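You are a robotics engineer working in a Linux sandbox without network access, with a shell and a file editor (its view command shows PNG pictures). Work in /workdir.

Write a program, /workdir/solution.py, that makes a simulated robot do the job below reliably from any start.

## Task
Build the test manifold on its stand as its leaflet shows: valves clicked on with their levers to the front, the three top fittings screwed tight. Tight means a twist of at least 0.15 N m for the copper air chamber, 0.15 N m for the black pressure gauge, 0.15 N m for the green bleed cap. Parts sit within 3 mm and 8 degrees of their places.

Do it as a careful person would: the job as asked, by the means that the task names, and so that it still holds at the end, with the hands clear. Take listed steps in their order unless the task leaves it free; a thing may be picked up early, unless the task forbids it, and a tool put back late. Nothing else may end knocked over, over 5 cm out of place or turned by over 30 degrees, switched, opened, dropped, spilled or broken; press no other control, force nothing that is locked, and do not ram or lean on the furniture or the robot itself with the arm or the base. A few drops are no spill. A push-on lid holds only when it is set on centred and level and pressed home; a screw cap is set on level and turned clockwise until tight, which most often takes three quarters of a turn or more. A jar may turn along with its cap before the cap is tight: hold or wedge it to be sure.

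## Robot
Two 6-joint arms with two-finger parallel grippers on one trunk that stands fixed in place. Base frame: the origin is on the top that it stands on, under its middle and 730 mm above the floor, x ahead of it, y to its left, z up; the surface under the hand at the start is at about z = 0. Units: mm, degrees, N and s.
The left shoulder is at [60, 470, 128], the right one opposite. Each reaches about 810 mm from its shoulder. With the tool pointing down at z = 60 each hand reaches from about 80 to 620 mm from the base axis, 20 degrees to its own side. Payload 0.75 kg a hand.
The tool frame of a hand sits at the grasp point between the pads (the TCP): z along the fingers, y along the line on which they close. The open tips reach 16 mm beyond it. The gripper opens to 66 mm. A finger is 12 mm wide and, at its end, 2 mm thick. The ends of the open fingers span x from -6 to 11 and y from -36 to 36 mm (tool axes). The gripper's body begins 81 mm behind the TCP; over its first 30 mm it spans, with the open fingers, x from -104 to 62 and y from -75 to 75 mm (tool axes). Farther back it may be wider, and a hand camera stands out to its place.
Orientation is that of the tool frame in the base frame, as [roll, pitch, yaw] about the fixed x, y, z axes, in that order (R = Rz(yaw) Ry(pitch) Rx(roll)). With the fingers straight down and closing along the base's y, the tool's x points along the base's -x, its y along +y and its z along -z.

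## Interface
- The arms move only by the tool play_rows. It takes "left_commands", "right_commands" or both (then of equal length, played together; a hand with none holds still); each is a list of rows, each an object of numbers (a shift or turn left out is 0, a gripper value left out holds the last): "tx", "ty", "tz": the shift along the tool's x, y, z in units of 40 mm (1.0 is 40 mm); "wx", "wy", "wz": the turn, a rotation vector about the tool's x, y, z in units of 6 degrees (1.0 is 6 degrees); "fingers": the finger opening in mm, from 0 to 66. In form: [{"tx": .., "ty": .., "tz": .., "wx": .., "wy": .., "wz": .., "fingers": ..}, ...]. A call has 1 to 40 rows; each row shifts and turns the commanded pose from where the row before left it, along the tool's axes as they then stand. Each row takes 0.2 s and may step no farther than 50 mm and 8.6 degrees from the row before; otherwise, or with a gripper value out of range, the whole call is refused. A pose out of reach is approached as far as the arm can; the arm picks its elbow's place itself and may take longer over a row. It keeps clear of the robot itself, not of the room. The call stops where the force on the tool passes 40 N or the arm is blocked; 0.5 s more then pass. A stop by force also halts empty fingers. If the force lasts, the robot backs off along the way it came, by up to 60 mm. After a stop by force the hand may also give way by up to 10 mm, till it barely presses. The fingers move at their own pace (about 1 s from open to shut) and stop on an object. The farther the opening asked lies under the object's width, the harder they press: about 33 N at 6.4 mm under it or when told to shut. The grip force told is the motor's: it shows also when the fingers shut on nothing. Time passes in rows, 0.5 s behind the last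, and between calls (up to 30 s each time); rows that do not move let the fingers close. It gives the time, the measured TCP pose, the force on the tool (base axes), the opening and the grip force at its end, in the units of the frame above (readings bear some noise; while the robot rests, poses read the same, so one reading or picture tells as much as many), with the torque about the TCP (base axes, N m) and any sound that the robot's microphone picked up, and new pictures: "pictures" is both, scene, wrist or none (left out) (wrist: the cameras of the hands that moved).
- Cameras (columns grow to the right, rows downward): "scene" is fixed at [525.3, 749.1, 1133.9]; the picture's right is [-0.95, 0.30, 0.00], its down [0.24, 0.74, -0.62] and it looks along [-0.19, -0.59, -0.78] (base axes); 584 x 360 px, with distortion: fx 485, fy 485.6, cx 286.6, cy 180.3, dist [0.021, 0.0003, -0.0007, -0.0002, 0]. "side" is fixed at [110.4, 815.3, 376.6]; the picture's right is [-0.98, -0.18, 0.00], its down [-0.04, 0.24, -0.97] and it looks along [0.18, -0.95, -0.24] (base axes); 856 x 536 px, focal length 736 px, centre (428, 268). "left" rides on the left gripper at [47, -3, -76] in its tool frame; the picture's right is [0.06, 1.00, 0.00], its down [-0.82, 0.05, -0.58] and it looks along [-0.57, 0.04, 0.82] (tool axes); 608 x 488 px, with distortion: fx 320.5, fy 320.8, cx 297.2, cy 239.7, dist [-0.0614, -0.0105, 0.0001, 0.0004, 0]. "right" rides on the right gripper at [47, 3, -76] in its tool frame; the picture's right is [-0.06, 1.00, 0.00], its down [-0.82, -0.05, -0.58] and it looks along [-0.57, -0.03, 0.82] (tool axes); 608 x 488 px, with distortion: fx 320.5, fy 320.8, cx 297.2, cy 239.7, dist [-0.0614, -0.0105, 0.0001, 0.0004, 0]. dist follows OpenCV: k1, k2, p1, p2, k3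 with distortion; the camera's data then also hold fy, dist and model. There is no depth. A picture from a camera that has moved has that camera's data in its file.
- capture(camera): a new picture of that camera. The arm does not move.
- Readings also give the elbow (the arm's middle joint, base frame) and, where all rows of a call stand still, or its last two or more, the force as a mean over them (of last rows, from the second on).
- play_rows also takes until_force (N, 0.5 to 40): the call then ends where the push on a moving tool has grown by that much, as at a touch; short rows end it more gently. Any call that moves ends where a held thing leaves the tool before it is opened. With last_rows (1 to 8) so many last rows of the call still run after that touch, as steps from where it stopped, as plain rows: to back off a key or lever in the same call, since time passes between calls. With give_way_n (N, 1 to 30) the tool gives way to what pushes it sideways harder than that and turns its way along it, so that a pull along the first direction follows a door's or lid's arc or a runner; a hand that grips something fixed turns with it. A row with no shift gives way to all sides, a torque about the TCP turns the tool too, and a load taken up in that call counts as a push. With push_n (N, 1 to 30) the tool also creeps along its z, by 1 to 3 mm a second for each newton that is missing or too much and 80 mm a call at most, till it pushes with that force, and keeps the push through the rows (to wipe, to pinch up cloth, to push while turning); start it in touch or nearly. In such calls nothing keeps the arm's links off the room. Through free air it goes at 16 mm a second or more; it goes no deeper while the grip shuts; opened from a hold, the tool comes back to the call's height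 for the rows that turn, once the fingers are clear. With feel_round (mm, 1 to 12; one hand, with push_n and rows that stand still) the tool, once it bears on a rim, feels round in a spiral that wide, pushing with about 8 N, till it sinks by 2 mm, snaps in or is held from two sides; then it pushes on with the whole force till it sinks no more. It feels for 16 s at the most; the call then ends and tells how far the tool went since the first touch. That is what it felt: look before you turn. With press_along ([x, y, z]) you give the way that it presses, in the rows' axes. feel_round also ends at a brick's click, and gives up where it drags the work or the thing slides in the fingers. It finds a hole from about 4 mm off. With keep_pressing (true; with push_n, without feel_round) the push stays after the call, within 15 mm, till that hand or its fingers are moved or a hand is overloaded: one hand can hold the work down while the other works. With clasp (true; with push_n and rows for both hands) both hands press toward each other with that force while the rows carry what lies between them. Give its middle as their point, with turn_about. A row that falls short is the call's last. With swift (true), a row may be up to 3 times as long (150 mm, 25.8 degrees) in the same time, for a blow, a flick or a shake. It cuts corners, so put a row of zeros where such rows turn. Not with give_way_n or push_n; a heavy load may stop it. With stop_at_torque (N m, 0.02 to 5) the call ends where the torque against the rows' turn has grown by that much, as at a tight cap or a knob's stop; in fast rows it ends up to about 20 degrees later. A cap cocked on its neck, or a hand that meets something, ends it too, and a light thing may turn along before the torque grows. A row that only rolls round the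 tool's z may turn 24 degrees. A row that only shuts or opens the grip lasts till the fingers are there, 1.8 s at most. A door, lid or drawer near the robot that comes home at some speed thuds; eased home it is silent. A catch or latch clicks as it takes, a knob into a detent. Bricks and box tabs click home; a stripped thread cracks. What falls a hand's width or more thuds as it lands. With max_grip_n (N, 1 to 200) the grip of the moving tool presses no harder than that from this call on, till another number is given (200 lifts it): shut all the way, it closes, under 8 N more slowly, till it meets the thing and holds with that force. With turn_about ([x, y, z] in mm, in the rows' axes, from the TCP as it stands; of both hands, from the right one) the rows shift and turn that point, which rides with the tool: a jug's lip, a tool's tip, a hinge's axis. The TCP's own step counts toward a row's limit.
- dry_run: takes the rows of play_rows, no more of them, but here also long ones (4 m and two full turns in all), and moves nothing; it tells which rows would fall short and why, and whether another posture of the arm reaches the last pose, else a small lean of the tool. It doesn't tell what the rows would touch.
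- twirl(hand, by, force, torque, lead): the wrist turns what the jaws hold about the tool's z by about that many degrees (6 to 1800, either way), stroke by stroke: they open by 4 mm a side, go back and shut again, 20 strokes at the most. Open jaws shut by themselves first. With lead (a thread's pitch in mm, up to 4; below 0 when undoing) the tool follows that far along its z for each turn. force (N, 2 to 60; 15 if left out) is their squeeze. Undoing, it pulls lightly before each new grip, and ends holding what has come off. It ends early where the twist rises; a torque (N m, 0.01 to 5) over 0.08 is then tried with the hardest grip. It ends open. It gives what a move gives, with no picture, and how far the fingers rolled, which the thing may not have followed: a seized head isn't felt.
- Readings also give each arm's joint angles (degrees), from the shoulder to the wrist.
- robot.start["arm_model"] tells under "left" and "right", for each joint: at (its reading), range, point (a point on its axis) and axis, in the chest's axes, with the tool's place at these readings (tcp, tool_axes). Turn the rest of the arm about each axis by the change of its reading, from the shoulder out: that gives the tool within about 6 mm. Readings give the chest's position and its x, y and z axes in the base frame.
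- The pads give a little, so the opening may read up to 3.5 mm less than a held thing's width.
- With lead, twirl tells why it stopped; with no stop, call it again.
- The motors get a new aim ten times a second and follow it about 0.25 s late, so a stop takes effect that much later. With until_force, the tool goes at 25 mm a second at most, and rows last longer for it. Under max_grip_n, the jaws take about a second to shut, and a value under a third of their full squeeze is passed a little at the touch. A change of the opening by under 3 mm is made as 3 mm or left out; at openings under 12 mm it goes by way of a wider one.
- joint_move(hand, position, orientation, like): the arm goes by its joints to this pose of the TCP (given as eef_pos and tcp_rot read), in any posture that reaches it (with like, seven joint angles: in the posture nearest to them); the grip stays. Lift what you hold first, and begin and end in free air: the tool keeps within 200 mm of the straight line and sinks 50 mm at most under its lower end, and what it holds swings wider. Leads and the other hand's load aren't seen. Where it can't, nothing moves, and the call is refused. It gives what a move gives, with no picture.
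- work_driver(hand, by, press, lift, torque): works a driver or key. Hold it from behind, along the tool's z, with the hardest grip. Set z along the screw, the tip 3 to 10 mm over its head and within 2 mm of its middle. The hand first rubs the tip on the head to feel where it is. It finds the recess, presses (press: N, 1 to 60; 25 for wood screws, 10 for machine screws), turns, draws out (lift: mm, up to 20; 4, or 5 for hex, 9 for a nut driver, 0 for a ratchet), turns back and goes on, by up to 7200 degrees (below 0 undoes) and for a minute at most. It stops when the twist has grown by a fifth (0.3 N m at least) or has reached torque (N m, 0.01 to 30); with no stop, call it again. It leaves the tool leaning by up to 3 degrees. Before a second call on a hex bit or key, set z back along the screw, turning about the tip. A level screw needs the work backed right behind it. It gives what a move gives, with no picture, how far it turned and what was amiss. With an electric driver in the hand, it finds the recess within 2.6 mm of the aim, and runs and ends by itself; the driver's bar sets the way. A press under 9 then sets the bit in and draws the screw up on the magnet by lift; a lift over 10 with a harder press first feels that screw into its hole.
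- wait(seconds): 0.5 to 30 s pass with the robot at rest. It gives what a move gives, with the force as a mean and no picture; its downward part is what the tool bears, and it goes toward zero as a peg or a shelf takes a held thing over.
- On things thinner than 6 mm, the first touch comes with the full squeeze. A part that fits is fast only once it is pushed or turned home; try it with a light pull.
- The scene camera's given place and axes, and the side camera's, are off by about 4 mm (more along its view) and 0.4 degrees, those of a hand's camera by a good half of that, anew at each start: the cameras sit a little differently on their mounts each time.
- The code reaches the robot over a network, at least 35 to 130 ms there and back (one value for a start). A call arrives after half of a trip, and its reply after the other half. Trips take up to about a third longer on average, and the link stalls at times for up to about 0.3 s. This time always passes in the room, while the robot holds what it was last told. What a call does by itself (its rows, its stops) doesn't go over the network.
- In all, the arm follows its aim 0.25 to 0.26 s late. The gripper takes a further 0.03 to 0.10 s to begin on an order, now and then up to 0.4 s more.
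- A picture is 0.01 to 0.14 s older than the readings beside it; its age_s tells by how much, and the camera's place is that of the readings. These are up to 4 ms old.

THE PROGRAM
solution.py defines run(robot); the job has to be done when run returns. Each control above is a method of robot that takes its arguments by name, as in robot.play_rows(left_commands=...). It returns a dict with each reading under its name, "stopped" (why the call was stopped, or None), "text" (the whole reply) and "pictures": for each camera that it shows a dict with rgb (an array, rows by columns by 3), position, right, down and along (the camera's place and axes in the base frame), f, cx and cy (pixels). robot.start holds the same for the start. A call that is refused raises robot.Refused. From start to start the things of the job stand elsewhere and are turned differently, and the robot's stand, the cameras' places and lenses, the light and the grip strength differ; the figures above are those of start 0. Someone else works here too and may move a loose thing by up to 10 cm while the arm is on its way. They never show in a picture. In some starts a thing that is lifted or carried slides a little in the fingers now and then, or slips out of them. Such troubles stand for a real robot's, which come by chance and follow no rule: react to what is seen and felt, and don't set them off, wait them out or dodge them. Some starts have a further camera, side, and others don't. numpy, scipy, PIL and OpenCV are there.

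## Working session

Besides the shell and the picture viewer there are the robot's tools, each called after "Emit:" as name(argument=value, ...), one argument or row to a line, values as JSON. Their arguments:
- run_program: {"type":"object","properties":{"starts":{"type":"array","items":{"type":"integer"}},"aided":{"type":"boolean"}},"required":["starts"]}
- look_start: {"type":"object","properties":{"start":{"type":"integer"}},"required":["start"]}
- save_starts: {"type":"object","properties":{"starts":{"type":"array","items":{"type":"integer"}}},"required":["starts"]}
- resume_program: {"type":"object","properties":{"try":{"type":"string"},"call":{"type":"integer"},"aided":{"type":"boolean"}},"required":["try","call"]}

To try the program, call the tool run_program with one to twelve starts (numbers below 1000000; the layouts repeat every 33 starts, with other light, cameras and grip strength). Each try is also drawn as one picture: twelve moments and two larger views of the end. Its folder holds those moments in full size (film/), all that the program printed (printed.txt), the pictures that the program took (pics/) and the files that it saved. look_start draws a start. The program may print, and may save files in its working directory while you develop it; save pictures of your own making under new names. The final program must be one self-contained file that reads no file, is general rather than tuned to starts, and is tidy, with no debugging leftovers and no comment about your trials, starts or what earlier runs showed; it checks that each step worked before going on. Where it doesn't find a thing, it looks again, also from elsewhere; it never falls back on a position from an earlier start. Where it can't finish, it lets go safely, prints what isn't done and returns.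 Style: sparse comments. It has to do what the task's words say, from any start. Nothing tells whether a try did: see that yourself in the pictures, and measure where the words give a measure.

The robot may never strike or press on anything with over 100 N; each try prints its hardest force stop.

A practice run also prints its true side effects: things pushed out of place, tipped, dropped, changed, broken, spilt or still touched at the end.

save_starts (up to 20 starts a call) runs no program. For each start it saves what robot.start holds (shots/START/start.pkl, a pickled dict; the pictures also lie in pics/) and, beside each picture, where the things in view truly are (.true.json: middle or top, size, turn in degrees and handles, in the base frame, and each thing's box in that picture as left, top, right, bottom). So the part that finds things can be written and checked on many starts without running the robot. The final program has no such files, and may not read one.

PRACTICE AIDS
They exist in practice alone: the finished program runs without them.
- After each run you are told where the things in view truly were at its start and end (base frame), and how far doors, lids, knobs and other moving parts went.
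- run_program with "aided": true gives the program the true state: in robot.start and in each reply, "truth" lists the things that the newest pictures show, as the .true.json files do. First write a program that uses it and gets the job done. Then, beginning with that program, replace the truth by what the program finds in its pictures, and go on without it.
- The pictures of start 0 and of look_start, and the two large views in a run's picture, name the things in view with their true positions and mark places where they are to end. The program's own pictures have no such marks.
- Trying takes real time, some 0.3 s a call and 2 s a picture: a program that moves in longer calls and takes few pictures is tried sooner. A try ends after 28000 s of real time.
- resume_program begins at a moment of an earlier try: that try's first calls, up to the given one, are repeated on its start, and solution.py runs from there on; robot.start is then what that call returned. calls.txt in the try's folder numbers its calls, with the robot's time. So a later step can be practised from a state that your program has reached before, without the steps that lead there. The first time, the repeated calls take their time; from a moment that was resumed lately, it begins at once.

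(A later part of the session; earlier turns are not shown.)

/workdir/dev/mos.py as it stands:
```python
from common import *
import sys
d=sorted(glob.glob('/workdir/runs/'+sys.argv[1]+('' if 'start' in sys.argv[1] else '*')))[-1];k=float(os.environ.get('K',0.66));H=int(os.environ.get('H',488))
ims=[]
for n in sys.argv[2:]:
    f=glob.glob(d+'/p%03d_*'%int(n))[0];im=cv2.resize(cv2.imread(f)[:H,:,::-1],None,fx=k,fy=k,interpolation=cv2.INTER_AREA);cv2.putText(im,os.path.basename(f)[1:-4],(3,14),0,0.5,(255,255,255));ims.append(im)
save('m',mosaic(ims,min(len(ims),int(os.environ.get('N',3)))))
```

```bash
cd /workdir; sed -n 295,350p src/h_world.py; sed -n 1,45p src/m_job.py; cat src/f_parts.py
```

```text
    def find(self, thing, photos, cells):
        """Searches the photos for a thing whose place is not known."""
        kind, fits, dark = thing.kind, [], DARK in thing.kind.keys
        cells = cells & ~(dark & by_robot(GRID))
        for part, count in ((cells & ~self.table.on_stand, 4), (cells & self.table.on_stand, 2)):
            fits += [self.judge(thing, photos, T) for T, _ in candidates(kind, photos, ground_of(part), 2 * count)[:count]]
        if not fits:
            return False
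        twins = max(fits, key=lambda fit: fit.merit).pose @ kind.twins[1:]
        for k in np.argsort(-evidence(kind, photos, twins)[0])[:3 if len(twins) > 8 else 1]:
            fits.append(self.judge(thing, photos, polish(kind, photos, twins[k], spread(2, 6), (1, 0.5))[0]))
        trace('best', thing.name, max(fits, key=lambda fit: fit.merit))
        fits = [fit for fit in fits if fit.paint > 0.4 and fit.share > 0.5 and not (dark and by_robot(fit.pose[:3, 3]))]
        if not fits:
            return False
        best = max(fits, key=lambda fit: fit.merit)
        self.put(thing, best.pose, 4 * np.linalg.inv(best.info + np.linalg.inv(spread(3, 8))) + spread(1.5, 2))
        return True

    def chart(self, photos):
        """Maps the table, and finds the boards and the pipes in their cups."""
        for photo in photos:
            self.recall(photo)
        self.table = Table(photos, self.stand)
        pipes = [thing for thing in self.lost() if thing.sort == 'pipe']
        for board in BOARDS:
            T = find_board(photos, *board)
            if T is not None:
                self.boards.append((board_shape(*board[1:]), T))
                for pipe, (x, y) in zip(pipes, board[3]):
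                    if self.judge(pipe, photos, T @ frame(None, (x, y, 62))).paint > 0.3:
                        self.put(pipe, T @ frame(None, (x, y, 62)), spread(2, 2, 0.4, 1, 1, 1))

    def find_lost(self, photos):
        """Searches the photos for all that has no known place."""
        lost = self.lost()
        for photo in photos:
            self.recall(photo)
        for thing in self.known():
            self.explain(thing, photos)
        cells = ndimage.binary_dilation(carve(photos)[0][..., :4].any(2), np.ones((3, 3))) & self.table.open
        for thing in lost:
            if self.find(thing, photos, cells):
                self.explain(thing, photos)
        self.table.account_for([(thing.kind.shape, thing.pose) for thing in self.known()])
        self.refine(photos, [thing for thing in lost if thing.local is not None])

    def explain(self, thing, photos):
        if thing is not self.stand:
            for photo in photos:
                photo.blank_out(thing.kind.shape, thing.pose, photo.left)


def trace(*a):
    pass

# ---------------------------------------------------------------- the job

# each hand's tool places for the first look round: x, y, z, yaw and tilt
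SURVEY = {
    'right': [(310, -145, 260, 0, 0), (350, -250, 240, -60, 15), (150, -250, 240, 30, 15), (200, -100, 240, 120, 15),
              (330, -250, 230, 90, 0), (250, -350, 240, 150, 15), (350, -450, 240, 90, 15), (450, -450, 240, 60, 15),
              (250, -350, 240, 30, 15), (300, -400, 260, 0, 0)],
    'left': [(280, 0, 240, -75, -15), (250, 50, 240, 0, 15), (150, 150, 240, 0, 15), (300, 250, 240, -90, 15),
             (350, 200, 240, -150, 15), (380, 50, 230, -120, -15), (450, 350, 240, -60, 15), (330, 250, 260, 0, 0)],
}
# each step: the sort of part, its place along the stand and its height
STEPS = [('red', PITCH, 65), ('yellow', 0, 65), ('blue', -PITCH, 65),
         ('pipe', PITCH, 130), ('pipe', 0, 130), ('pipe', -PITCH, 130),
         ('sleeve', PITCH, 127), ('sleeve', -PITCH, 127), ('header', 0, 192),
         ('cap', -PITCH, 226.3), ('gauge', 0, 231.3), ('chamber', PITCH, 250.8)]
# each sort: how deep it goes onto its seat, the lean of the tool that it bears, and the most that it is pushed with
SEATS = {'pipe': (20, 34, 8), 'sleeve': (80, 62, 4), 'header': (20, 28, 12),
         **dict.fromkeys(VALVES, (18.8, 28, 32)), **dict.fromkeys(FITTINGS, (11.7, 24, 4))}
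# how far each sort may stray in its seat: along and about x, y and z
PLAY = {'pipe': (0.9, 0.9, 0.3, 0.8, 0.8, 0.6), 'sleeve': (1.3, 1.3, 0.5, 0.8, 0.8, 0.6), 'header': (1.8, 1.8, 0.3, 0.3, 0.8, 1.2),
        **dict.fromkeys(VALVES, (0.4, 0.4, 0.3, 0.4, 0.4, 2.0)), **dict.fromkeys(FITTINGS, (0.3, 0.3, 0.8, 0.3, 0.3, 0.6))}
HEADER, TOP = STEPS[8], STEPS[9:]
TRIES = 8


def place_of(step):
    sort, y, z = step
    return frame(rz(180 if sort in VALVES else 90), (0, y, z))


class Job:
    def __init__(self, robot):
        self.world = World(robot)
        self.hands, self.placed, self.rounds = Hands(self.world), {}, collections.Counter()
        self.mishaps = Trouble, robot.Refused, ValueError

    def attempt(self, action, *args):
        """Does one piece of work, with new tries after a mishap."""
        for _ in range(TRIES):
            try:
                return action(*args)
            except self.mishaps as mishap:
                last = mishap
                trace('TROUBLE', repr(mishap))

# ---------------------------------------------------------------- parts

PITCH = 80.0
VALVES = 'red', 'yellow', 'blue'
FITTINGS = 'cap', 'gauge', 'chamber'


def sphere_points(n):
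    k = np.arange(n) + 0.5
    z, a = 1 - 2 * k / n, k * math.pi * (3 - math.sqrt(5))
    return np.stack([np.sqrt(1 - z * z) * np.cos(a), np.sqrt(1 - z * z) * np.sin(a), z], 1)


def turns(n, period=360):
    return np.arange(n) * period / n


class Kind:
    """What a sort of thing looks like from all sides, and the ways in which it can lie."""

    VIEWS = sphere_points(90)

    def __init__(self, shape, keys, rests, dots=80, twins=(rx(0), rx(180))):
        self.shape, self.keys = shape.done(), keys
        self.rests, self.twins = np.array(rests), np.array([frame(R) for R in twins])
        stencils = [self.stencil(view, dots) for view in self.VIEWS]
        self.points, self.paints, self.areas = (np.array(a) for a in zip(*stencils))
        self.inner = dots
        self.skin = np.vstack([skin(piece, 8) for piece in shape.pieces if np.ptp(piece, axis=0).min() > 0.1])

    def stencil(self, view, dots):
        shape = self.shape
        u = unit(np.cross(view, EZ))
        axes = np.array([u, np.cross(view, u)])
        flat = (shape.cloud - shape.middle) @ axes.T
        step = math.sqrt(np.prod(np.ptp(flat, axis=0)) / (5 * dots))
        grid = np.stack(np.meshgrid(*(np.arange(a - 3 * step, b + 3 * step, step)
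                                      for a, b in zip(flat.min(0), flat.max(0)))), -1)
        eye = shape.middle + 600 * view
        rays = unit(grid.reshape(-1, 2) @ axes - 600 * view)
        far, paint, _ = shape.cast(eye, rays)
        air = ~np.isfinite(far).reshape(grid.shape[:2])
        gap, nearest = ndimage.distance_transform_edt(air, return_indices=True)
        nearest = np.ravel_multi_index(nearest, air.shape).ravel()
        inner, ring = np.flatnonzero(~air), np.flatnonzero((gap > 1.2) & (gap < 2.5))
        i = np.concatenate([a[(np.arange(n) * 0.618034 % 1 * len(a)).astype(int)]
                            for a, n in ((inner, dots), (ring, dots // 2))])
        return eye + rays[i] * far[nearest[i], None], paint[nearest[i]] + air.ravel()[i] * (HIDDEN + 1), \
            len(inner) * step ** 2

    def evidence(self, photo, poses):
        """For each pose: the area of well-painted surface less that of ill-painted, and the area in view."""
        M = (inv(photo.pose) @ poses).astype(np.float32)
        score, seen = np.zeros((2, len(M)))
        uv = photo.to_pixels(M[:, :3, 3])
        margin = -self.shape.radius * photo.f[0] / np.maximum(M[:, 2:3, 3], 30) / 2
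        i = np.flatnonzero((M[:, 2, 3] > 20) & photo.within(uv, margin))
        R, t = M[i, :3, :3], M[i, :3, 3]
        k = ((-np.einsum('nij,ni->nj', R, t) - self.shape.middle) @ self.VIEWS.T).argmax(1)
        cells = photo.cells_at(self.points[k].astype(np.float32) @ R.transpose(0, 2, 1) + t[:, None])
        weight = self.areas[k] * np.clip(350 / np.maximum(t[:, 2], 1), 0, 1) ** 2 / self.inner
        score[i] = EVIDENCE[cells, self.paints[k]].sum(1) * weight
        seen[i] = (cells[:, :self.inner] != BLANK).sum(1) * weight
        return score, seen


def rests(upright, lying, spins=1, yaws=16):
    poses = [frame(rz(a) @ rx(flip), (0, 0, upright)) for flip in (0, 180) for a in turns(1 if spins == 1 else 12)]
    return poses + [frame(rz(a) @ ry(90) @ rz(b), (0, 0, lying)) for a in turns(yaws) for b in turns(spins)]


def valve_kind(paint):
    shape = Shape().rod(-35, -15.2, 13.3, BRASS).rod(15.2, 35, 13.3, BRASS)
    shape.lathe([(-15.2, 13.3), (-10.4, 15.9), (5.9, 15.9), (15.2, 13.3)], paint)
    shape.block(corners((21.5, 28.7), (-6.5, 6.5), (-8.1, 26.4)), paint).rod(15, 21.5, 3, HOLE, axis=EX)
    twins = [rz(a) @ rx(b) for a in turns(16) for b in (0, 180)]
    return Kind(shape.disc(35, 9.2, HOLE).disc(-35, 9.2, HOLE), [paint], rests(35, 15, 8), 160, twins)


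LEVER_ENDS = corners((23, 27), (-3.5, 0, 3.5), (-23, -19, -15, 15, 19, 23))


def stand_kind():
    shape = Shape().block(corners((-38.8, 38.8), (-109.8, 109.8), (0, 12)), STEEL)
    for y, paint in ((PITCH, RED), (0, YELLOW), (-PITCH, BLUE)):
        shape.block([rz(a) @ (14, 0, z) + y * EY for a in turns(6) for z in (11.9, 29.6)], BRASS)
        shape.rod(29.6, 48.8, 7.5, COPPER, y * EY).disc(12.1, 6.9, paint, (-28.3, y, 0))
    for k in (1, -1):
        shape.block(corners((-11.1, 11.1), (k * 109.8, k * 131.7), (0, 4.8)), STEEL)
        shape.rod(4.8, 6.4, 4.8, WHITE, k * 122.1 * EY)
    return Kind(shape, [STEEL], [np.eye(4)], 300)


def header_kind():
    shape = Shape().rod(-99.6, 99.6, 12.6, BRASS, (0, 0, 2), EX)
    for x in (-PITCH, 0, PITCH):
        shape.rod(-32, 2, 13.1, BRASS, x * EX).rod(2, 20.3, 10.3, BRASS, x * EX).rod(20.3, 32, 5.1, BRASS, x * EX)
        shape.disc(-32, 8.5, HOLE, x * EX)
    poses = [frame(rz(a) @ rx(b), (0, 0, z)) for a in turns(18, 180) for b, z in ((0, 32), (90, 13), (-90, 13))]
    return Kind(shape, [BRASS], poses, 200, [rx(a) for a in turns(8)])


@functools.cache
def squeezed_sleeve(gap):
    """A sleeve between fingers that stand so far apart."""
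    b = min(16.8, max(12.5, gap / 2 + 0.7))
    oval = np.array([((20.2 - b / 5) * math.cos(t), b * math.sin(t), z) for t in np.radians(turns(20)) for z in (-27.3, 27.3)])
    return Kind(Shape().block(oval, DARK).block(oval * (0.548, 0.548, 1.004), HOLE), [DARK], rests(27, 16))


def make_kinds():
    pipe = Shape().rod(-50, 50, 7.6, COPPER).disc(50, 6.7, HOLE).disc(-50, 6.7, HOLE)
    sleeve = Shape().rod(-27, 27, 16.8, DARK).disc(27, 9.2, HOLE).disc(-27, 9.2, HOLE)
    chamber = Shape().rod(-38.5, -24.5, 11, BRASS).disc(-38.5, 6.5, HOLE)
    chamber.lathe([(-24.5, 11.1), (-16, 13.1), (29, 13.1), (34.5, 10.3), (38.8, 3.5)], COPPER)
    gauge = Shape().rod(-19, -1.2, 11.2, BRASS).rod(-1.2, 19, 24.7, DARK).disc(19.1, 22.1, WHITE).disc(-19, 6.5, HOLE)
    cap = Shape().rod(-14, 1, 11.1, BRASS).lathe([(1, 15), (12, 15.1), (14, 14.2)], GREEN).disc(-14, 6.5, HOLE)
    return {
        'stand': stand_kind(), 'header': header_kind(),
        'red': valve_kind(RED), 'yellow': valve_kind(YELLOW), 'blue': valve_kind(BLUE),
        'pipe': Kind(pipe, [COPPER], rests(50, 8)[1:14]), 'sleeve': Kind(sleeve, [DARK], rests(27, 16)[1:10]),
        'chamber': Kind(chamber, [COPPER], rests(38.5, 13.5, yaws=24), 120),
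        'gauge': Kind(gauge, [WHITE, DARK], rests(19, 22), 120),
        'cap': Kind(cap, [GREEN], rests(14, 14)),
    }


CUPS = [(3, 40), (59, 40), (115, 40)]
# each board: where to seek it, its pegs' height, its pegs, its cups
BOARDS = [((230, 470, 20, 270), 30, [(-121, 40), (-56, 40), (-96, -42), (28, -42), (103, -42)], CUPS),
          ((230, 470, -500, -260), 21, [(-80, 41), (0, 41), (79, 41), (-89.5, -40), (4.5, -40), (98.5, -40)], [])]


def board_shape(height, pegs, cups):
    shape = Shape().block(corners((-145, 145), (-75, 75), (0, 12)), WOOD)
    for x, y in pegs:
        shape.rod(12, height, 7, WOOD, (x, y, 0))
    for x, y in cups:
        shape.rod(12, 29, 13, WOOD, (x, y, 0))
    return shape.done()


FINGER = np.array([[8.4, 0, 16.1], [8.4, 2.2, 16.1], [-1.5, 0, 16.3], [-1.5, 2.2, 16.3],
                   [18.5, 4, -33], [17.5, 22.4, -30], [-24.4, 6.3, -47], [-24, 22, -40]])


def finger_shape(k, paint):
    grown = FINGER + (FINGER - FINGER.mean(0)) * vec(0.1, 0.1, 0.03) * (paint == HIDDEN)
    shape = Shape().block(grown * (1, k, 1), paint).rod(3, 26, 15, HIDDEN, (20, 0, -53), k * EY)
    return shape.block(corners((-25, 24), (3 * k, 26 * k), (-75, -46)), HIDDEN).done()


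HAND_BLOCKS = [((-25, 22), (-75, 75), (-93, -70)), ((-28, 22), (-30, 30), (-130, -90)),
               ((-104, -28), (-26, 26), (-128, -85)), ((22, 62), (-22, 22), (-93, -70))]


def hand_shape():
    shape = Shape().rod(-230, -130, 36, HIDDEN)
    for block in HAND_BLOCKS:
        shape.block(corners(*block), HIDDEN)
    return shape.done()


FINGER_SCREENS = {k: finger_shape(k, HIDDEN) for k in (1, -1)}
HAND_SCREEN = hand_shape()
```

```bash
cd /workdir; grep -nE "^(TROUBLE|CRASH|STOPPED|END|checkpoint)|pick|onward|lever|error|grip|photo|observe blue|find blue" runs/040_start117/log.txt | cut -c1-190 | sed -n 1,200p; cd dev; python mos.py 040_start117 26 27 28 29 30 31
```

```text
13:  lever red 0.92 0.92 0.92
14:  lever blue 0.31 0.53 0.31
15:  lever red 0.17 0.31 1.08
16:  lever yellow 0.94 0.94 0.94
17:  lever blue 0.39 0.39 0.69
18:  lever red 0.92 0.92 1.92
19:  lever yellow 0.66 0.67 1.61
20:  lever blue 0.61 0.83 1.31
21:  lever blue 0.03 0.03 1.03
22:  lever red 0.75 0.75 1.75
23:  lever yellow 1.0 1.0 2.0
24:  lever blue 0.06 0.06 1.06
25:  lever red 0.66 0.75 1.66
26:  lever yellow 1.0 1.0 2.0
27:  lever blue 0.14 0.14 1.14
28:  lever red 0.39 0.5 1.39
29:  lever blue 0.0 0.06 1.0
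30:  lever red 0.56 0.56 1.56
31:  lever yellow 0.97 0.97 1.97
32:  lever blue 0.0 0.0 1.0
33:  lever red 0.53 0.53 1.53
34:  lever yellow 0.97 0.97 1.97
35:  lever blue 0.0 0.0 1.0
36:  lever red 0.52 0.64 1.52
38:checkpoint survey 36 65.8 real 174 cpu 59
40:  pick red 4.94 left (13.3, 25, -75, 3.5, 21)
41:  photo 1 sight call 39 sleeve2 1.00/31/0.7 blue 0.91/75/0.5 chamber 0.61/18/0.4 cap 0.98/28/0.5 red 0.98/99/0.4 stand 0.71/160/0.8 red 0.88/106/0.6
42:  lever red 0.28 0.56 1.28
43:  grip red 26.6 26.4 30.5
44:  photo 2 load call 46 red 0.96/91/0.8
46:  lever red 0.26 0.28 1.26
47:  onward 2.44 (13.3, -25, 90, 0, 2) [-7.07  6.53 29.54] [ 0.69 -0.67 -0.27]
48:  photo 3 load call 48 red 0.95/90/0.6
50:  lever red 0.24 0.31 1.24
51:  photo 4 load call 50 red 0.81/89/1.7
53:  lever red 0.92 0.92 1.92
54:  photo 5 load call 52 red 0.80/90/0.6
56:  lever red 0.94 0.94 1.94
57:  grip red 26.6 25.2 29.9
58:  photo 6 load call 60 red 0.94/95/0.5
60:  lever red 0.2 0.56 1.2
61:  photo 7 load call 61 red 0.85/78/1.1
63:  lever red 0.36 0.89 1.36
64:  onward 1.37 (13.3, 25, -15, 0, 10) [  6.95   4.   -26.81] [-0.87 -0.49  0.01]
65:  photo 8 load call 64 red 0.96/78/0.6
67:  lever red 0.36 0.89 1.36
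68:  photo 9 load call 66 red 0.88/120/1.7
70:  lever red 0.3 0.36 1.3
71:  photo 10 load call 69 red 0.88/125/0.5
73:  lever red 0.3 0.36 1.3
74:  grip red 26.6 25.5 30.0
75:  photo 11 load call 79 red 0.97/92/1.6
77:  lever red 0.97 0.97 1.97
78:  photo 12 load call 80 red 0.94/96/1.3
80:  lever red 0.36 0.36 1.36
81:  onward 0.32 None [ 3.26 -1.19 32.89] [-0.25  0.1  -0.96]
82:checkpoint hover 82 193.8 real 285 cpu 71
84:  photo 13 load call 85 stand 0.82/254/0.8 red 0.93/95/0.6
86:  lever red 0.34 0.36 1.34
105:  photo 14 load call 104 stand 0.85/202/0.8 red 0.92/92/0.8
107:  lever red 0.33 0.36 1.33
115:  photo 15 sight call 113 stand 0.86/268/0.7 red 0.91/122/0.7
116:  error red 0.38 1.04 1.06
117:checkpoint step1 113 233.6 real 323 cpu 71
118:  pick yellow 3.05 left (13.3, -25, -90, 3.5, 18)
119:  photo 16 sight call 115 yellow 0.89/157/1.1
120:  lever yellow 1.0 1.0 2.0
121:  grip yellow 26.6 26.4 29.8
122:  photo 17 load call 125 yellow 0.69/130/0.6
124:  lever yellow 0.06 0.25 1.06
125:  onward 1.05 (13.3, 25, 0, 0, 14) [ -0.22  11.51 -20.92] [ 0.02 -1.    0.01]
126:  photo 18 load call 127 yellow 0.61/131/0.4
128:  lever yellow 0.11 0.25 1.11
129:  photo 19 load call 129 yellow 0.77/117/1.3
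131:  lever yellow 0.08 0.08 1.08
132:  photo 20 load call 131 yellow 0.72/125/0.8
134:  lever yellow 0.17 0.17 1.17
135:  grip yellow 26.6 25.2 30.3
136:  photo 21 load call 141 yellow 0.78/155/1.5
138:  lever yellow 1.0 1.0 2.0
139:  photo 22 load call 142 yellow 0.76/94/0.7
141:  lever yellow 0.34 0.36 1.34
142:  onward 0.0 None [ 0.64  0.45 32.47] [-0.01 -0.01 -1.  ]
143:checkpoint hover 144 307.2 real 420 cpu 79
145:  photo 23 load call 147 stand 0.70/280/1.4 yellow 0.94/89/0.3
147:  lever yellow 0.27 0.36 1.27
157:  photo 24 load call 157 stand 0.74/264/1.1 yellow 0.95/88/0.3
159:  lever yellow 0.24 0.33 1.24
169:  photo 25 sight call 168 stand 0.75/265/1.4 red 0.91/84/1.8 yellow 0.90/114/0.8
170:  error yellow 0.42 1.9 1.18
171:checkpoint step2 168 338.9 real 456 cpu 80
172:  pick blue 1.11 left (13.3, -25, -105, 0, 1)
173:  photo 26 sight call 171 blue 0.81/146/1.2
174:  lever blue 0.0 0.0 1.0
175:  grip blue 26.6 24.6 30.1
176:  photo 27 load call 181 blue 0.68/111/1.0
178:  lever blue 0.0 0.0 1.0
179:  onward 1.09 (13.3, 25, 0, 0, 14) [ -5.01  -1.12 -24.4 ] [0.93 0.24 0.28]
180:  photo 28 load call 183 blue 0.65/110/0.7
182:  lever blue 0.0 0.0 1.0
183:  photo 29 load call 185 blue 0.72/122/1.8
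185:  lever blue -0.03 0.08 0.97
186:  photo 30 load call 188 blue 0.76/127/0.5
188:  lever blue 0.03 0.08 1.0
189:  grip blue 26.6 25.8 29.1
190:  photo 31 load call 195 blue 0.73/139/0.6
192:  lever blue 0.0 0.0 1.0
193:  photo 32 load call 196 blue 0.78/108/1.1
195:  lever blue -0.07 0.19 0.93
196:  onward 0.0 None [-0.71 -0.27 33.63] [-0.    0.01 -1.  ]
197:checkpoint hover 198 411.9 real 535 cpu 88
199:  photo 33 load call 201 stand 0.83/211/1.8 blue* 0.88/106/1.8
201:  lever blue -0.08 0.22 0.85
209:  photo 34 load call 209 stand 0.68/157/0.8 red 0.79/97/1.1 yellow 0.93/129/2.1 blue 0.87/99/0.2
211:  lever blue -0.14 0.22 0.71
224:  photo 35 sight call 224 stand 0.77/193/1.3 red 0.92/142/0.8 yellow 0.93/155/1.3 blue 0.83/122/1.6
225:  lever blue -0.11 0.17 0.6
226:  photo 36 sight call 226 stand 0.67/227/1.3 red 0.95/102/0.7 yellow 0.93/156/1.5 blue 0.75/137/0.8
227:  lever blue -0.33 0.33 0.26
228:TROUBLE Trouble('the blue has not clicked') call 226 ['install']
229:checkpoint trouble 226 450.7 real 580 cpu 90
230:  photo 37 sight call 230 stand 0.83/174/1.1 yellow 0.68/48/0.5 blue 0.79/115/0.5
231:  lever blue -0.28 0.28 -0.01
232:  grip blue 26.6 25.5 29.9
243:TROUBLE Trouble('the right arm was stopped: stopped in row 3 (right hand): the force on the tool passed its limit at 41 N (the readings are from after the stop); the commanded pose is no
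244:checkpoint trouble 248 486.3 real 611 cpu 92
245:  photo 38 load call 253 blue 0.79/116/0.3 blue 0.92/88/1.4
247:  lever blue -0.06 0.06 -0.07
248:  onward 0.01 None [ 1.01 -1.39 30.92] [ 0.01  0.01 -1.  ]
249:checkpoint hover 254 495.8 real 622 cpu 92
251:  photo 39 load call 257 stand 0.86/145/1.3 blue 0.89/80/0.2
253:  lever blue -0.06 0.06 -0.13
260:  photo 40 load call 264 blue 0.87/78/0.1
262:  lever blue -0.06 0.06 -0.18
274:  photo 41 sight call 278 stand 0.78/171/0.6 yellow 0.64/51/0.6 blue 0.82/113/0.2
275:  lever blue -0.28 0.28 -0.46
276:TROUBLE Trouble('the blue valve is the other way up') call 278 ['install', 'sight', 'measure']
277:checkpoint trouble 278 527.8 real 657 cpu 93
278:  photo 42 review call 285 stand 0.63/186/0.8 red 0.90/131/0.8 yellow 0.83/147/1.4
279:  photo 43 review call 285 stand 0.79/214/0.7 red 0.90/132/1.2 yellow 0.80/140/2.0
282:  error red 0.38 -0.06 1.01
283:  error yellow 0.24 0.21 1.05
284:  pick blue 2.33 right (13.3, -25, 180, 0, 21)
285:  photo 44 sight call 288 stand 0.68/164/0.6 blue 0.81/114/0.6
286:  lever blue 0.06 0.06 0.36
287:  grip blue 26.6 24.4 30.0
288:  photo 45 load call 297 blue 0.81/114/0.2 blue* 0.88/95/1.8
290:  lever blue 0.03 0.19 0.38
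291:  onward 2.33 (15.9, -2, 75, 0, 10) [ -1.52   0.24 -33.33] [0.02 0.01 1.  ]
292:  photo 46 load call 299 blue 0.83/99/0.5
294:  lever blue 0.04 0.19 0.43
295:  photo 47 load call 301 blue 0.86/130/0.7
297:  lever blue 0.08 0.08 0.51
298:  photo 48 load call 303 blue 0.86/132/0.5
300:  lever blue 0.08 0.08 0.59
301:  grip blue 31.8 30.7 30.1
302:  photo 49 load call 313 blue 0.86/108/1.1
304:  lever blue 0.0 0.0 0.59
305:  photo 50 load call 314 blue 0.70/130/1.9
307:  lever blue 0.05 0.08 0.64
308:  onward 1.28 (13.3, 25, 0, 0, 10) [-6.51  3.77 -1.43] [ 0.84 -0.48 -0.26]
309:  photo 51 load call 317 blue 0.79/132/0.4
311:  lever blue -0.05 0.08 0.59
312:  photo 52 load call 319 blue 0.91/107/0.9
314:  lever blue 0.0 0.0 0.59
315:  photo 53 load call 323 blue 0.86/112/0.4
317:  lever blue 0.11 0.11 0.7
318:  grip blue 26.6 25.5 30.0
319:  photo 54 load call 331 blue 0.88/124/0.4
321:  lever blue 0.0 0.0 0.7
322:  photo 55 load call 332 blue 0.97/110/0.6
324:  lever blue 0.22 0.22 0.92
325:  onward 0.01 None [-0.98  0.83 33.31] [-0.01 -0.   -1.  ]
326:checkpoint hover 334 648.0 real 778 cpu 101
328:  photo 56 load call 337 stand 0.67/111/0.7 yellow 0.93/77/1.0 blue 0.94/96/0.3
330:  lever blue 0.22 0.22 1.15
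338:  photo 57 load call 345 stand 0.70/105/1.0 yellow 0.90/73/0.5 blue 0.97/87/0.3
340:  lever blue 0.22 0.22 1.22
351:  photo 58 sight call 357 stand 0.76/124/0.8 yellow 0.94/78/0.9 blue 0.95/110/1.8
352:  error blue 0.29 0.72 5.09
353:  photo 59 sight call 359 stand 0.87/199/1.0 red 0.88/143/0.8 blue 0.89/111/1.0
354:  error blue 0.22 1.04 5.4
355:TROUBLE Trouble('the blue is not in its place') call 359 ['install', 'inspect']
356:checkpoint trouble 359 680.7 real 811 cpu 103
357:  error blue 0.22 1.04 5.4
358:  photo 60 sight call 363 stand 0.65/220/0.7 red 0.84/136/0.6 yellow 0.88/161/0.9 blue 0.93/133/0.6
359:  grip blue 44.6 44.1 30.0
362:  photo 61 sight call 374 stand 0.73/202/0.8 red 0.82/125/0.9 yellow 0.88/164/0.8 blue 0.92/128/0.2
363:  error blue 0.16 0.77 1.18
364:checkpoint step3 374 707.9 real 831 cpu 103
365:END [] calls 375 real 833 cpu 103
```

View /workdir/v/m.png

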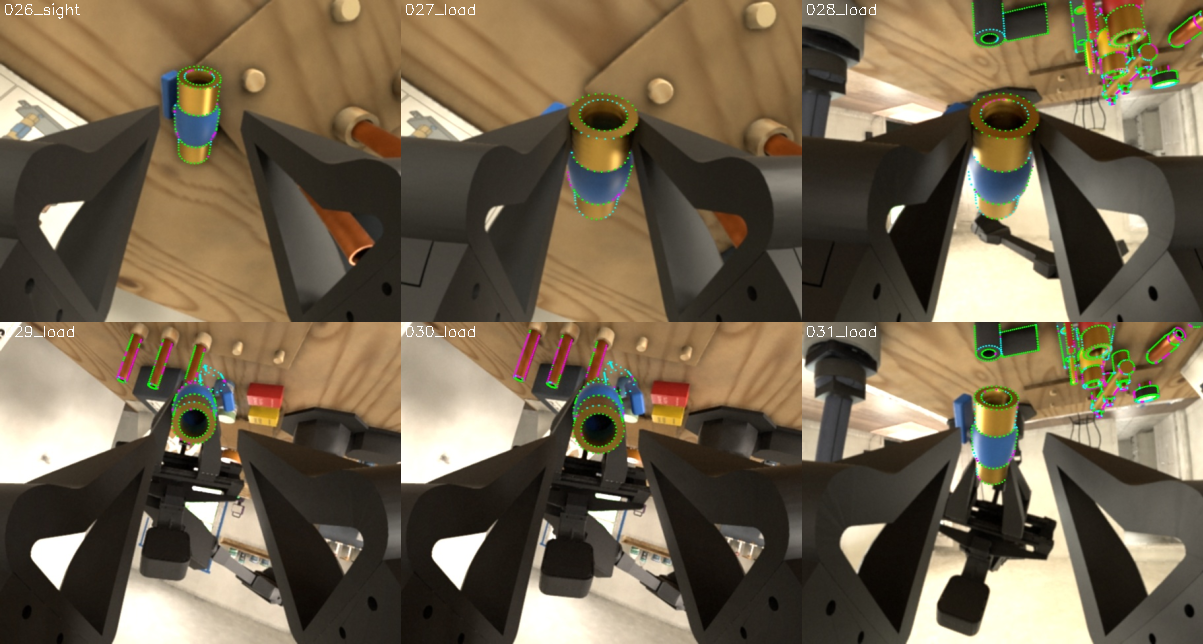

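```bash
cd /workdir; cat src/d_photo.py src/c_paint.py; cat dev/sv.py; cat dev/mk.sh; ls dev
```

```text
# ---------------------------------------------------------------- pictures

class Photo:
    """A picture with its lens, its camera's pose and the paint odds of its pixels."""

    def __init__(self, shot, pose=None, level=None):
        soft = cv2.GaussianBlur(np.asarray(shot['rgb'], np.float32), (0, 0), 0.7)
        self.soft = (soft * 256).astype(np.uint16)
        self.size = vec(*soft.shape[1::-1])
        self.f = vec(shot['f'], shot.get('fy', shot['f']))
        self.centre = vec(shot['cx'], shot['cy'])
        self.dist = np.asarray(shot.get('dist', np.zeros(5)), float)
        axes = np.linalg.svd(np.array([shot['right'], shot['down'], shot['along']], float).T)
        self.told = frame(axes[0] @ axes[2], shot['position'])
        self.pose = self.told if pose is None else pose
        self.wood = wood_tone(soft, level)
        self.map = self.cells(cv2.resize(soft, None, fx=0.5, fy=0.5, interpolation=cv2.INTER_AREA))
        self.screens = []

    def to_pixels(self, P):
        xy = P[..., :2] / np.maximum(P[..., 2:], 1.0)
        r2 = np.minimum((xy * xy).sum(-1, keepdims=True), 2.5)
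        return xy * (1 + self.dist[0] * r2 + self.dist[1] * r2 * r2) * self.f + self.centre

    def to_rays(self, uv):
        bent = (np.asarray(uv, float) - self.centre) / self.f
        xy = bent
        for _ in range(7):
            r2 = np.minimum((xy * xy).sum(-1, keepdims=True), 2.5)
            xy = bent / (1 + self.dist[0] * r2 + self.dist[1] * r2 * r2)
        return unit(np.concatenate([xy, np.ones_like(xy[..., :1])], -1))

    def within(self, uv, margin=2):
        return ((uv > margin) & (uv < self.size - 1 - margin)).all(-1)

    def colours(self, uv):
        uv = uv.astype(np.float32)
        return cv2.remap(self.soft, uv[..., 0], uv[..., 1], cv2.INTER_LINEAR, borderMode=cv2.BORDER_REPLICATE) / 256

    def cells(self, rgb):
        return tone_cell(tone(rgb) - self.wood)

    def cells_across(self, rgb, dark):
        """The tone cells of lines across edges. A dark part in side light may be brighter than the top."""
        tones = tone(rgb) - self.wood
        darkest = np.where(tones[..., 1] > 0.15, tones[..., 2], np.inf).min(1)
        tones[..., 2] -= np.where(dark & (darkest < 1.1), np.maximum(darkest + 0.6, 0), 0)[:, None]
        return tone_cell(tones)

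    def cells_at(self, P, cells=None):
        """The tone cells at points given in camera axes; BLANK where nothing is to be seen."""
        uv = self.to_pixels(P)
        i = np.clip((uv + 0.5) / 2, 0, self.size / 2 - 1).astype(np.int32)
        found = (self.left if cells is None else cells)[i[..., 1], i[..., 0]]
        return np.where(self.within(uv, 0) & (P[..., 2] > 25), found, BLANK)

    def blank_out(self, shape, T, cells):
        """Hides what a shape covers from later searches."""
        M = inv(self.pose) @ T
        for piece in shape.pieces:
            P = apply(M, piece)
            if (P[:, 2] > 5).sum() > 2:
                hull = cv2.convexHull(np.clip(self.to_pixels(P[P[:, 2] > 5]) / 2, -2000, 2000).astype(np.int32))
                cv2.fillConvexPoly(cells, hull, BLANK)

    def cast(self, scene, rays):
        """As Shape.cast, over (shape, pose) pairs and in camera axes; also gives the pair's index."""
        n = len(rays)
        best, paint, face, owner = np.full(n, np.inf), np.full(n, OPEN), np.full(n, -1), np.full(n, -1)
        for k, (shape, T) in enumerate(scene):
            view = inv(T) @ self.pose
            to = apply(inv(view), shape.middle)
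            near = np.flatnonzero((rays @ to) * np.abs(rays @ to) > to @ to - shape.radius ** 2) \
                if norm(to) > shape.radius else np.arange(n)
            if len(near):
                t, p, f = shape.cast(view[:3, 3], rays[near] @ view[:3, :3].T)
                met = t < best[near]
                i = near[met]
                best[i], paint[i], face[i], owner[i] = t[met], p[met], f[met] + 1000 * k, k
        return best, paint, face, owner

    def contour(self, scene, k):
        """The visible edge points of scene[k], with their normals and the paints on both sides."""
        shape, T = scene[k]
        M = inv(self.pose) @ T
        X, steps = shape.outline(inv(M)[:3, 3])
        P = apply(M, X)
        uv = self.to_pixels(P)
        run = self.to_pixels(P + 0.01 * steps @ M[:3, :3].T) - uv
        i = np.flatnonzero((P[:, 2] > 25) & self.within(uv, 3) & (np.abs(run).sum(1) > 0.002))
        far = np.linalg.norm(P[i], axis=1)
        i = i[self.cast(scene, P[i] / far[:, None])[0] > far - 0.4]
        normal = unit(run[i])[:, ::-1] * [1, -1]
        reach, paint, face, owner = (a.reshape(2, -1) for a in self.cast(
            scene, self.to_rays(np.concatenate([uv[i] - 0.9 * normal, uv[i] + 0.9 * normal]))))
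        behind = reach > np.linalg.norm(P[i], axis=1) + 3
        paint = np.where((paint == HIDDEN) & behind, OPEN, paint)
        own = (owner == k).any(0) & (face[0] != face[1]) & (paint != HIDDEN).all(0)
        i = i[own]
        return {'X': X[i], 'uv': uv[i], 'normal': normal[own], 'paint': paint[:, own],
                'weight': np.minimum(1.0, np.linalg.norm(run[i], axis=1) * 100 / 4)}

    def match(self, c, reach):
        """Finds each contour point's edge along its normal: adds 'offset' (pixels) and 'trust'."""
        n, half = len(c['uv']), int(reach) + 4
        if not n:
            return dict(c, offset=np.zeros(0), trust=np.zeros(0))
        t, rows = np.arange(-half, half + 1), np.arange(n)
        line = c['uv'][:, None] + t[None, :, None] * c['normal'][:, None]
        along = 0.8 * c['normal'][:, None, ::-1] * [1, -1]
        rgb = (self.colours(line + along) + self.colours(line - along)) / 2
        cell = self.cells_across(rgb, np.isin(c['paint'], (DARK, STEEL)).any(0))
        pa, pb = (ODDS[cell, p[:, None]] for p in c['paint'])
        pa, pb = (np.where(p[:, None] == OPEN, 1 - y, x) for p, x, y in zip(c['paint'], (pa, pb), (pb, pa)))

        def mean3(x, start):
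            return sum(x[:, start + j:len(t) - 7 + start + j] for j in range(3)) / 3

        step = np.maximum(mean3(pa, 0) + mean3(pa, 1) - 2 * mean3(pa, 4), 0) / 2 * 0.5 \
            + np.maximum(mean3(pb, 4) + mean3(pb, 5) - 2 * mean3(pb, 1), 0) / 2 * 0.5
        flat = np.log(rgb + 12)
        slope = np.diff(flat, axis=1)
        grey = slope.mean(2, keepdims=True)
        sharp = np.sqrt((grey[..., 0] ** 2 + 4 * ((slope - grey) ** 2).sum(2)))[:, 3:-3]
        plain = (c['paint'][0] == c['paint'][1]) | (c['paint'] == HOLE).any(0)
        step = np.where(plain[:, None], 0.35, step)
        mid = t[3:-4] + 0.5
        score = step * sharp / (sharp + 0.1) * np.exp(-0.35 * (mid / reach) ** 2)
        best = score.argmax(1) + 3
        jump = rgb[rows, best + 3] + rgb[rows, best + 2] - rgb[rows, best - 1] - rgb[rows, best - 2]
        rate = (np.diff(rgb, axis=1) * unit(jump)[:, None]).sum(2)
        peak = best - 1 + np.stack([rate[rows, best + j] for j in (-1, 0, 1)]).argmax(0)
        low, top, high = (rate[rows, peak + j] for j in (-1, 0, 1))
        fine = np.clip(0.5 * (high - low) / np.maximum(2 * top - low - high, 1e-3), -0.5, 0.5)
        trust = np.clip((score.max(1) - 0.1) / 0.3, 0, 1) * np.where(plain, 1.0 * (reach < 4.5), 1.0)
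        return dict(c, offset=t[peak] + 0.5 + fine, trust=trust, plain=plain)

    def gradient(self, X, normal):
        """Pixels moved along each normal per mm that the points X move."""
        P = apply(inv(self.pose), X)
        uv = self.to_pixels(P)
        g = [((self.to_pixels(P + 0.05 * e) - uv) * normal).sum(1) / 0.05 for e in np.eye(3)]
        return np.stack(g, 1) @ self.pose[:3, :3].T

# ---------------------------------------------------------------- paints

TONE_LOW, TONE_STEP, TONE_CELLS = vec(-1.2, -1.7, -2.5), vec(0.025, 0.03, 0.25), (104, 96, 16)
# paint, share, mean and spread of (log r/g, log b/g, log g) against the bare top, and the r-b correlation
TONES = [
    (WOOD, 7.0, 0.0, -0.01, -0.05, 0.035, 0.045, 0.35, -0.4),
    (WOOD, 0.7, 0.05, -0.07, -0.7, 0.04, 0.07, 0.4, -0.4),
    (BRASS, 1.0, 0.06, -0.48, 0.0, 0.04, 0.09, 0.35, -0.4),
    (BRASS, 0.35, 0.15, -0.65, -0.6, 0.07, 0.2, 0.35, -0.6),
    (BRASS, 0.15, -0.01, -0.29, 0.6, 0.055, 0.1, 0.35, -0.7),
    (COPPER, 0.55, 0.34, -0.25, -0.3, 0.05, 0.07, 0.35, -0.5),
    (COPPER, 0.35, 0.46, -0.46, -0.7, 0.055, 0.12, 0.35, -0.5),
    (COPPER, 0.1, 0.18, -0.08, 0.3, 0.12, 0.08, 0.36, -0.8),
    (RED, 1.0, 0.92, 0.13, -0.75, 0.15, 0.08, 0.4, -0.5),
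    (YELLOW, 1.0, 0.0, -0.95, 0.4, 0.035, 0.22, 0.35, -0.4),
    (BLUE, 1.0, -0.7, 0.78, -0.25, 0.12, 0.07, 0.4, -0.65),
    (GREEN, 1.0, -0.76, -0.17, -0.05, 0.11, 0.07, 0.4, 0.5),
    (DARK, 1.6, -0.17, 0.29, -0.75, 0.035, 0.045, 0.35, -0.2),
    (DARK, 0.4, -0.11, 0.21, -1.2, 0.055, 0.07, 0.4, -0.4),
    (WHITE, 1.5, -0.16, 0.24, 0.6, 0.04, 0.045, 0.3, -0.2),
    (STEEL, 1.5, -0.255, 0.335, -0.4, 0.033, 0.04, 0.3, -0.2),
]


def tone(rgb):
    g = np.log(rgb + 4)
    return np.stack([g[..., 0] - g[..., 1], g[..., 2] - g[..., 1], g[..., 1]], -1)


def tone_cell(t):
    i = np.clip((t - TONE_LOW) / TONE_STEP, 0, np.subtract(TONE_CELLS, 1)).astype(np.int32)
    return (i[..., 0] * TONE_CELLS[1] + i[..., 1]) * TONE_CELLS[2] + i[..., 2]


def wood_tone(rgb, known=None):
    """The tone of the bare top in a picture. Once a camera's hue is known, only the brightness is sought."""
    t = tone(rgb[::6, ::6]).reshape(-1, 3)
    above_fingers = rgb[:len(rgb) // 3:3, ::3]
    first = mode = np.median(tone(above_fingers), (0, 1)) if known is None else known
    for width in (0.04, 0.04, 0.04) if known is None else (0.03, 0.03):
        w = np.exp(-0.5 * (((t - mode) / [width, 1.3 * width, 0.6]) ** 2).sum(1))
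        mode = (w @ t + 30 * first) / (w.sum() + 30)
        if known is not None:
            mode[:2] = known[:2]
    return mode


def paint_odds():
    t = TONE_LOW + (np.indices(TONE_CELLS).reshape(3, -1).T + 0.5) * TONE_STEP
    odds = np.zeros((len(t), HIDDEN + 1), np.float32)
    for paint, share, *row in TONES:
        d, rho = (t - row[:3]) / row[3:6], row[6]
        m = (d[:, 0] ** 2 - 2 * rho * d[:, 0] * d[:, 1] + d[:, 1] ** 2) / (1 - rho * rho) + d[:, 2] ** 2
        odds[:, paint] += share * (1 + m / 8) ** -5.5 / (np.prod(row[3:6]) * math.sqrt(1 - rho * rho))
    return odds / (odds.sum(1, keepdims=True) + 0.02)


def paint_evidence():
    """For each tone cell: how well it goes with a paint, then how badly with the air beside that paint."""
    shares = np.bincount([row[0] for row in TONES], [row[1] for row in TONES], HIDDEN + 1)
    inside = np.clip(np.log((ODDS + 1e-4) * shares.sum() / np.maximum(shares, 1e-3)) / 2, -1, 1) * (shares > 0)
    return np.pad(np.hstack([inside, -ODDS]), ((0, 1), (0, 0))).astype(np.float32)


ODDS = paint_odds()
EVIDENCE, BLANK = paint_evidence(), len(ODDS)

# replays a logged run's survey with the present src
from lib import *
import sys
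from PIL import Image
def survey_of(d,show=True):
    c=pickle.load(open(d+'/calls.pkl','rb'))
    def shot(f):
        js=json.load(open(f[:-3]+'json'));js['rgb']=np.array(Image.open(f).convert('RGB'));return js
    fs=sorted((f for f in glob.glob(d+'/pics/*.png') if '/000_' not in f),key=lambda f:int(f.split('/')[-1].split('_')[0]))
    class R: Refused=KeyError
    r=R();r.start=pickle.load(open('/workdir/shots/%s/start.pkl'%d.split('start')[-1],'rb'))
    j=Job(r);w=j.world;photos=[]
    for n,_,k,rep in c[:36]:
        for a in w.arms.values(): a.read(rep)
        if k.get('pictures')=='wrist':
            s='left' if 'left_commands' in k else 'right';photos.append(w.develop(w.arms[s],shot(fs.pop(0))))
    return j,photos
if __name__=='__main__':
    np.set_printoptions(suppress=True,precision=1,linewidth=200)
    def tr(what,*a):
        if what=='observe': print(' obs',a[0],'%.2f/%.0f/%.1f'%(a[1].share,a[1].points,a[1].surprise),a[1].pose[:3,3],logr(a[1].pose[:3,:3]))
        if what=='mount': print(what,a[0],a[1].share)
    Job.build.__globals__['trace']=tr
    j,ph=survey_of(sys.argv[1]);w=j.world;w.calibrate(ph)
    print(w.stand.pose[:3,3],logr(w.stand.pose[:3,:3]))
    for a in w.arms.values(): print(a.side,a.offsets,a.base,w.wood[a.side])
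    ims=[]
    for p in ph:
        w.recall(p);p.rgb=p.soft/256
        if w.in_view(p,w.stand)>.3: ims.append(cv2.resize(overlay(p,[(w.stand.kind.shape,w.stand.pose)]+p.screens,1,[0]),None,fx=.6,fy=.6,interpolation=cv2.INTER_AREA))
    save('m',mosaic(ims[:12],4))
#!/bin/bash
cd /workdir; (echo "import os; os.environ['OMP_NUM_THREADS']=os.environ['OPENBLAS_NUM_THREADS']='1'"; cat src/[a-y]_*.py dev/harness.py ${1:+dev/$1.py}) > solution.py; python -m py_compile solution.py; python -m pyflakes solution.py 2>/dev/null | grep -v redefinition
a1.py
a2.py
a3.py
a4.py
a5.py
a6.py
a7.py
arm.pkl
armfit.py
armfit2.py
cal.pkl
cal2.pkl
calib.py
check.py
common.py
dimfit.py
dims.json
e1.py
e2.py
e3.py
e4.py
e5.py
e6.py
err0.py
exp_act.py
exp_aim.py
exp_cal.py
exp_feel.py
exp_fing.py
exp_head.py
exp_ik.py
exp_screw.py
exp_screw2.py
exp_screw3.py
exp_seat.py
exp_slv.py
exp_stiff.py
exp_survey.py
exp_twist.py
final.py
fing.py
fing2.py
gt0.pkl
gt12.pkl
gt13.pkl
gt14.pkl
gt19.pkl
gt22.pkl
gt24.pkl
gt26.pkl
gt27.pkl
gt31.pkl
gt4.pkl
gt7.pkl
harness.py
kin0.py
l1.txt
l2.txt
lab0.npy
lab12.npy
lab13.npy
lab14.npy
lab19.npy
lab22.npy
lab24.npy
lab26.npy
lab27.npy
lab31.npy
lab4.npy
lab7.npy
label.py
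last.sh
lib.py
mk.sh
mos.py
parts_dims.py
replay.py
replay_final.py
sfm.py
sfm10.pkl
smoke.py
stiff.py
stiff2.py
sub.py
survey_design.py
sv.py
t.py
t10.py
t11.py
t12.py
t13.py
t2.py
t20.py
t21.py
t3.py
t4.py
t5.py
t6.py
t7.py
t8.py
t9.py
train.py
valves.py
wt.py
wt2.py
```

```bash
cd /workdir; ls runs/040_start117 | head -30; ls runs/040_start117/pics | head -30; ls runs/040_start117/pics | wc -l; cat dev/devtail.py 2>/dev/null | head -150; sed -n 1,12p runs/040_start117/log.txt | cut -c1-400
```

```text
calls.pkl
calls.txt
ck_hover_144.pkl
ck_hover_198.pkl
ck_hover_254.pkl
ck_hover_334.pkl
ck_hover_82.pkl
ck_step1_113.pkl
ck_step2_168.pkl
ck_step3_374.pkl
ck_survey_36.pkl
ck_trouble_226.pkl
ck_trouble_248.pkl
ck_trouble_278.pkl
ck_trouble_359.pkl
film
film.png
log.txt
p001_sight.jpg
p002_load.jpg
p003_load.jpg
p004_load.jpg
p005_load.jpg
p006_load.jpg
p007_load.jpg
p008_load.jpg
p009_load.jpg
p010_load.jpg
p011_load.jpg
p012_load.jpg
000_left.json
000_left.png
000_right.json
000_right.png
000_scene.json
000_scene.png
000_side.json
000_side.png
002_right.json
002_right.png
005_right.json
005_right.png
007_right.json
007_right.png
010_right.json
010_right.png
012_right.json
012_right.png
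015_right.json
015_right.png
017_right.json
017_right.png
020_right.json
020_right.png
022_right.json
022_right.png
025_right.json
025_right.png
027_left.json
027_left.png
166
  mount left 0.97
  mount right 0.99
  leaflet 0.8037851 [ 504. -148.]
  best header 0.91/0.93 [ 348.18 -326.     43.33] [-0.01  0.    1.  ]
  best red 0.87/0.80 [293.72  91.41  26.7 ] [-0.95 -0.32  0.  ]
  best yellow 0.82/0.84 [136.3  128.88  15.02] [-0.17 -0.99  0.  ]
  best blue 0.85/0.56 [444.27  51.39  23.45] [ 0.76  0.54 -0.37]
  best chamber 0.90/0.91 [ 435.14 -244.78   14.48] [-0.37 -0.93  0.03]
  best gauge 0.72/0.76 [ 438.07 -401.13   30.28] [ 0.02 -0.02  1.  ]
  best cap 0.96/0.90 [ 458.94 -155.11   13.25] [-0.  0.  1.]
  best sleeve 1 0.95/0.84 [ 211.55 -133.79   15.17] [-0.99  0.15  0.  ]
  best sleeve 2 0.98/0.77 [181.38 -85.2   26.85] [0.   0.01 1.  ]
```

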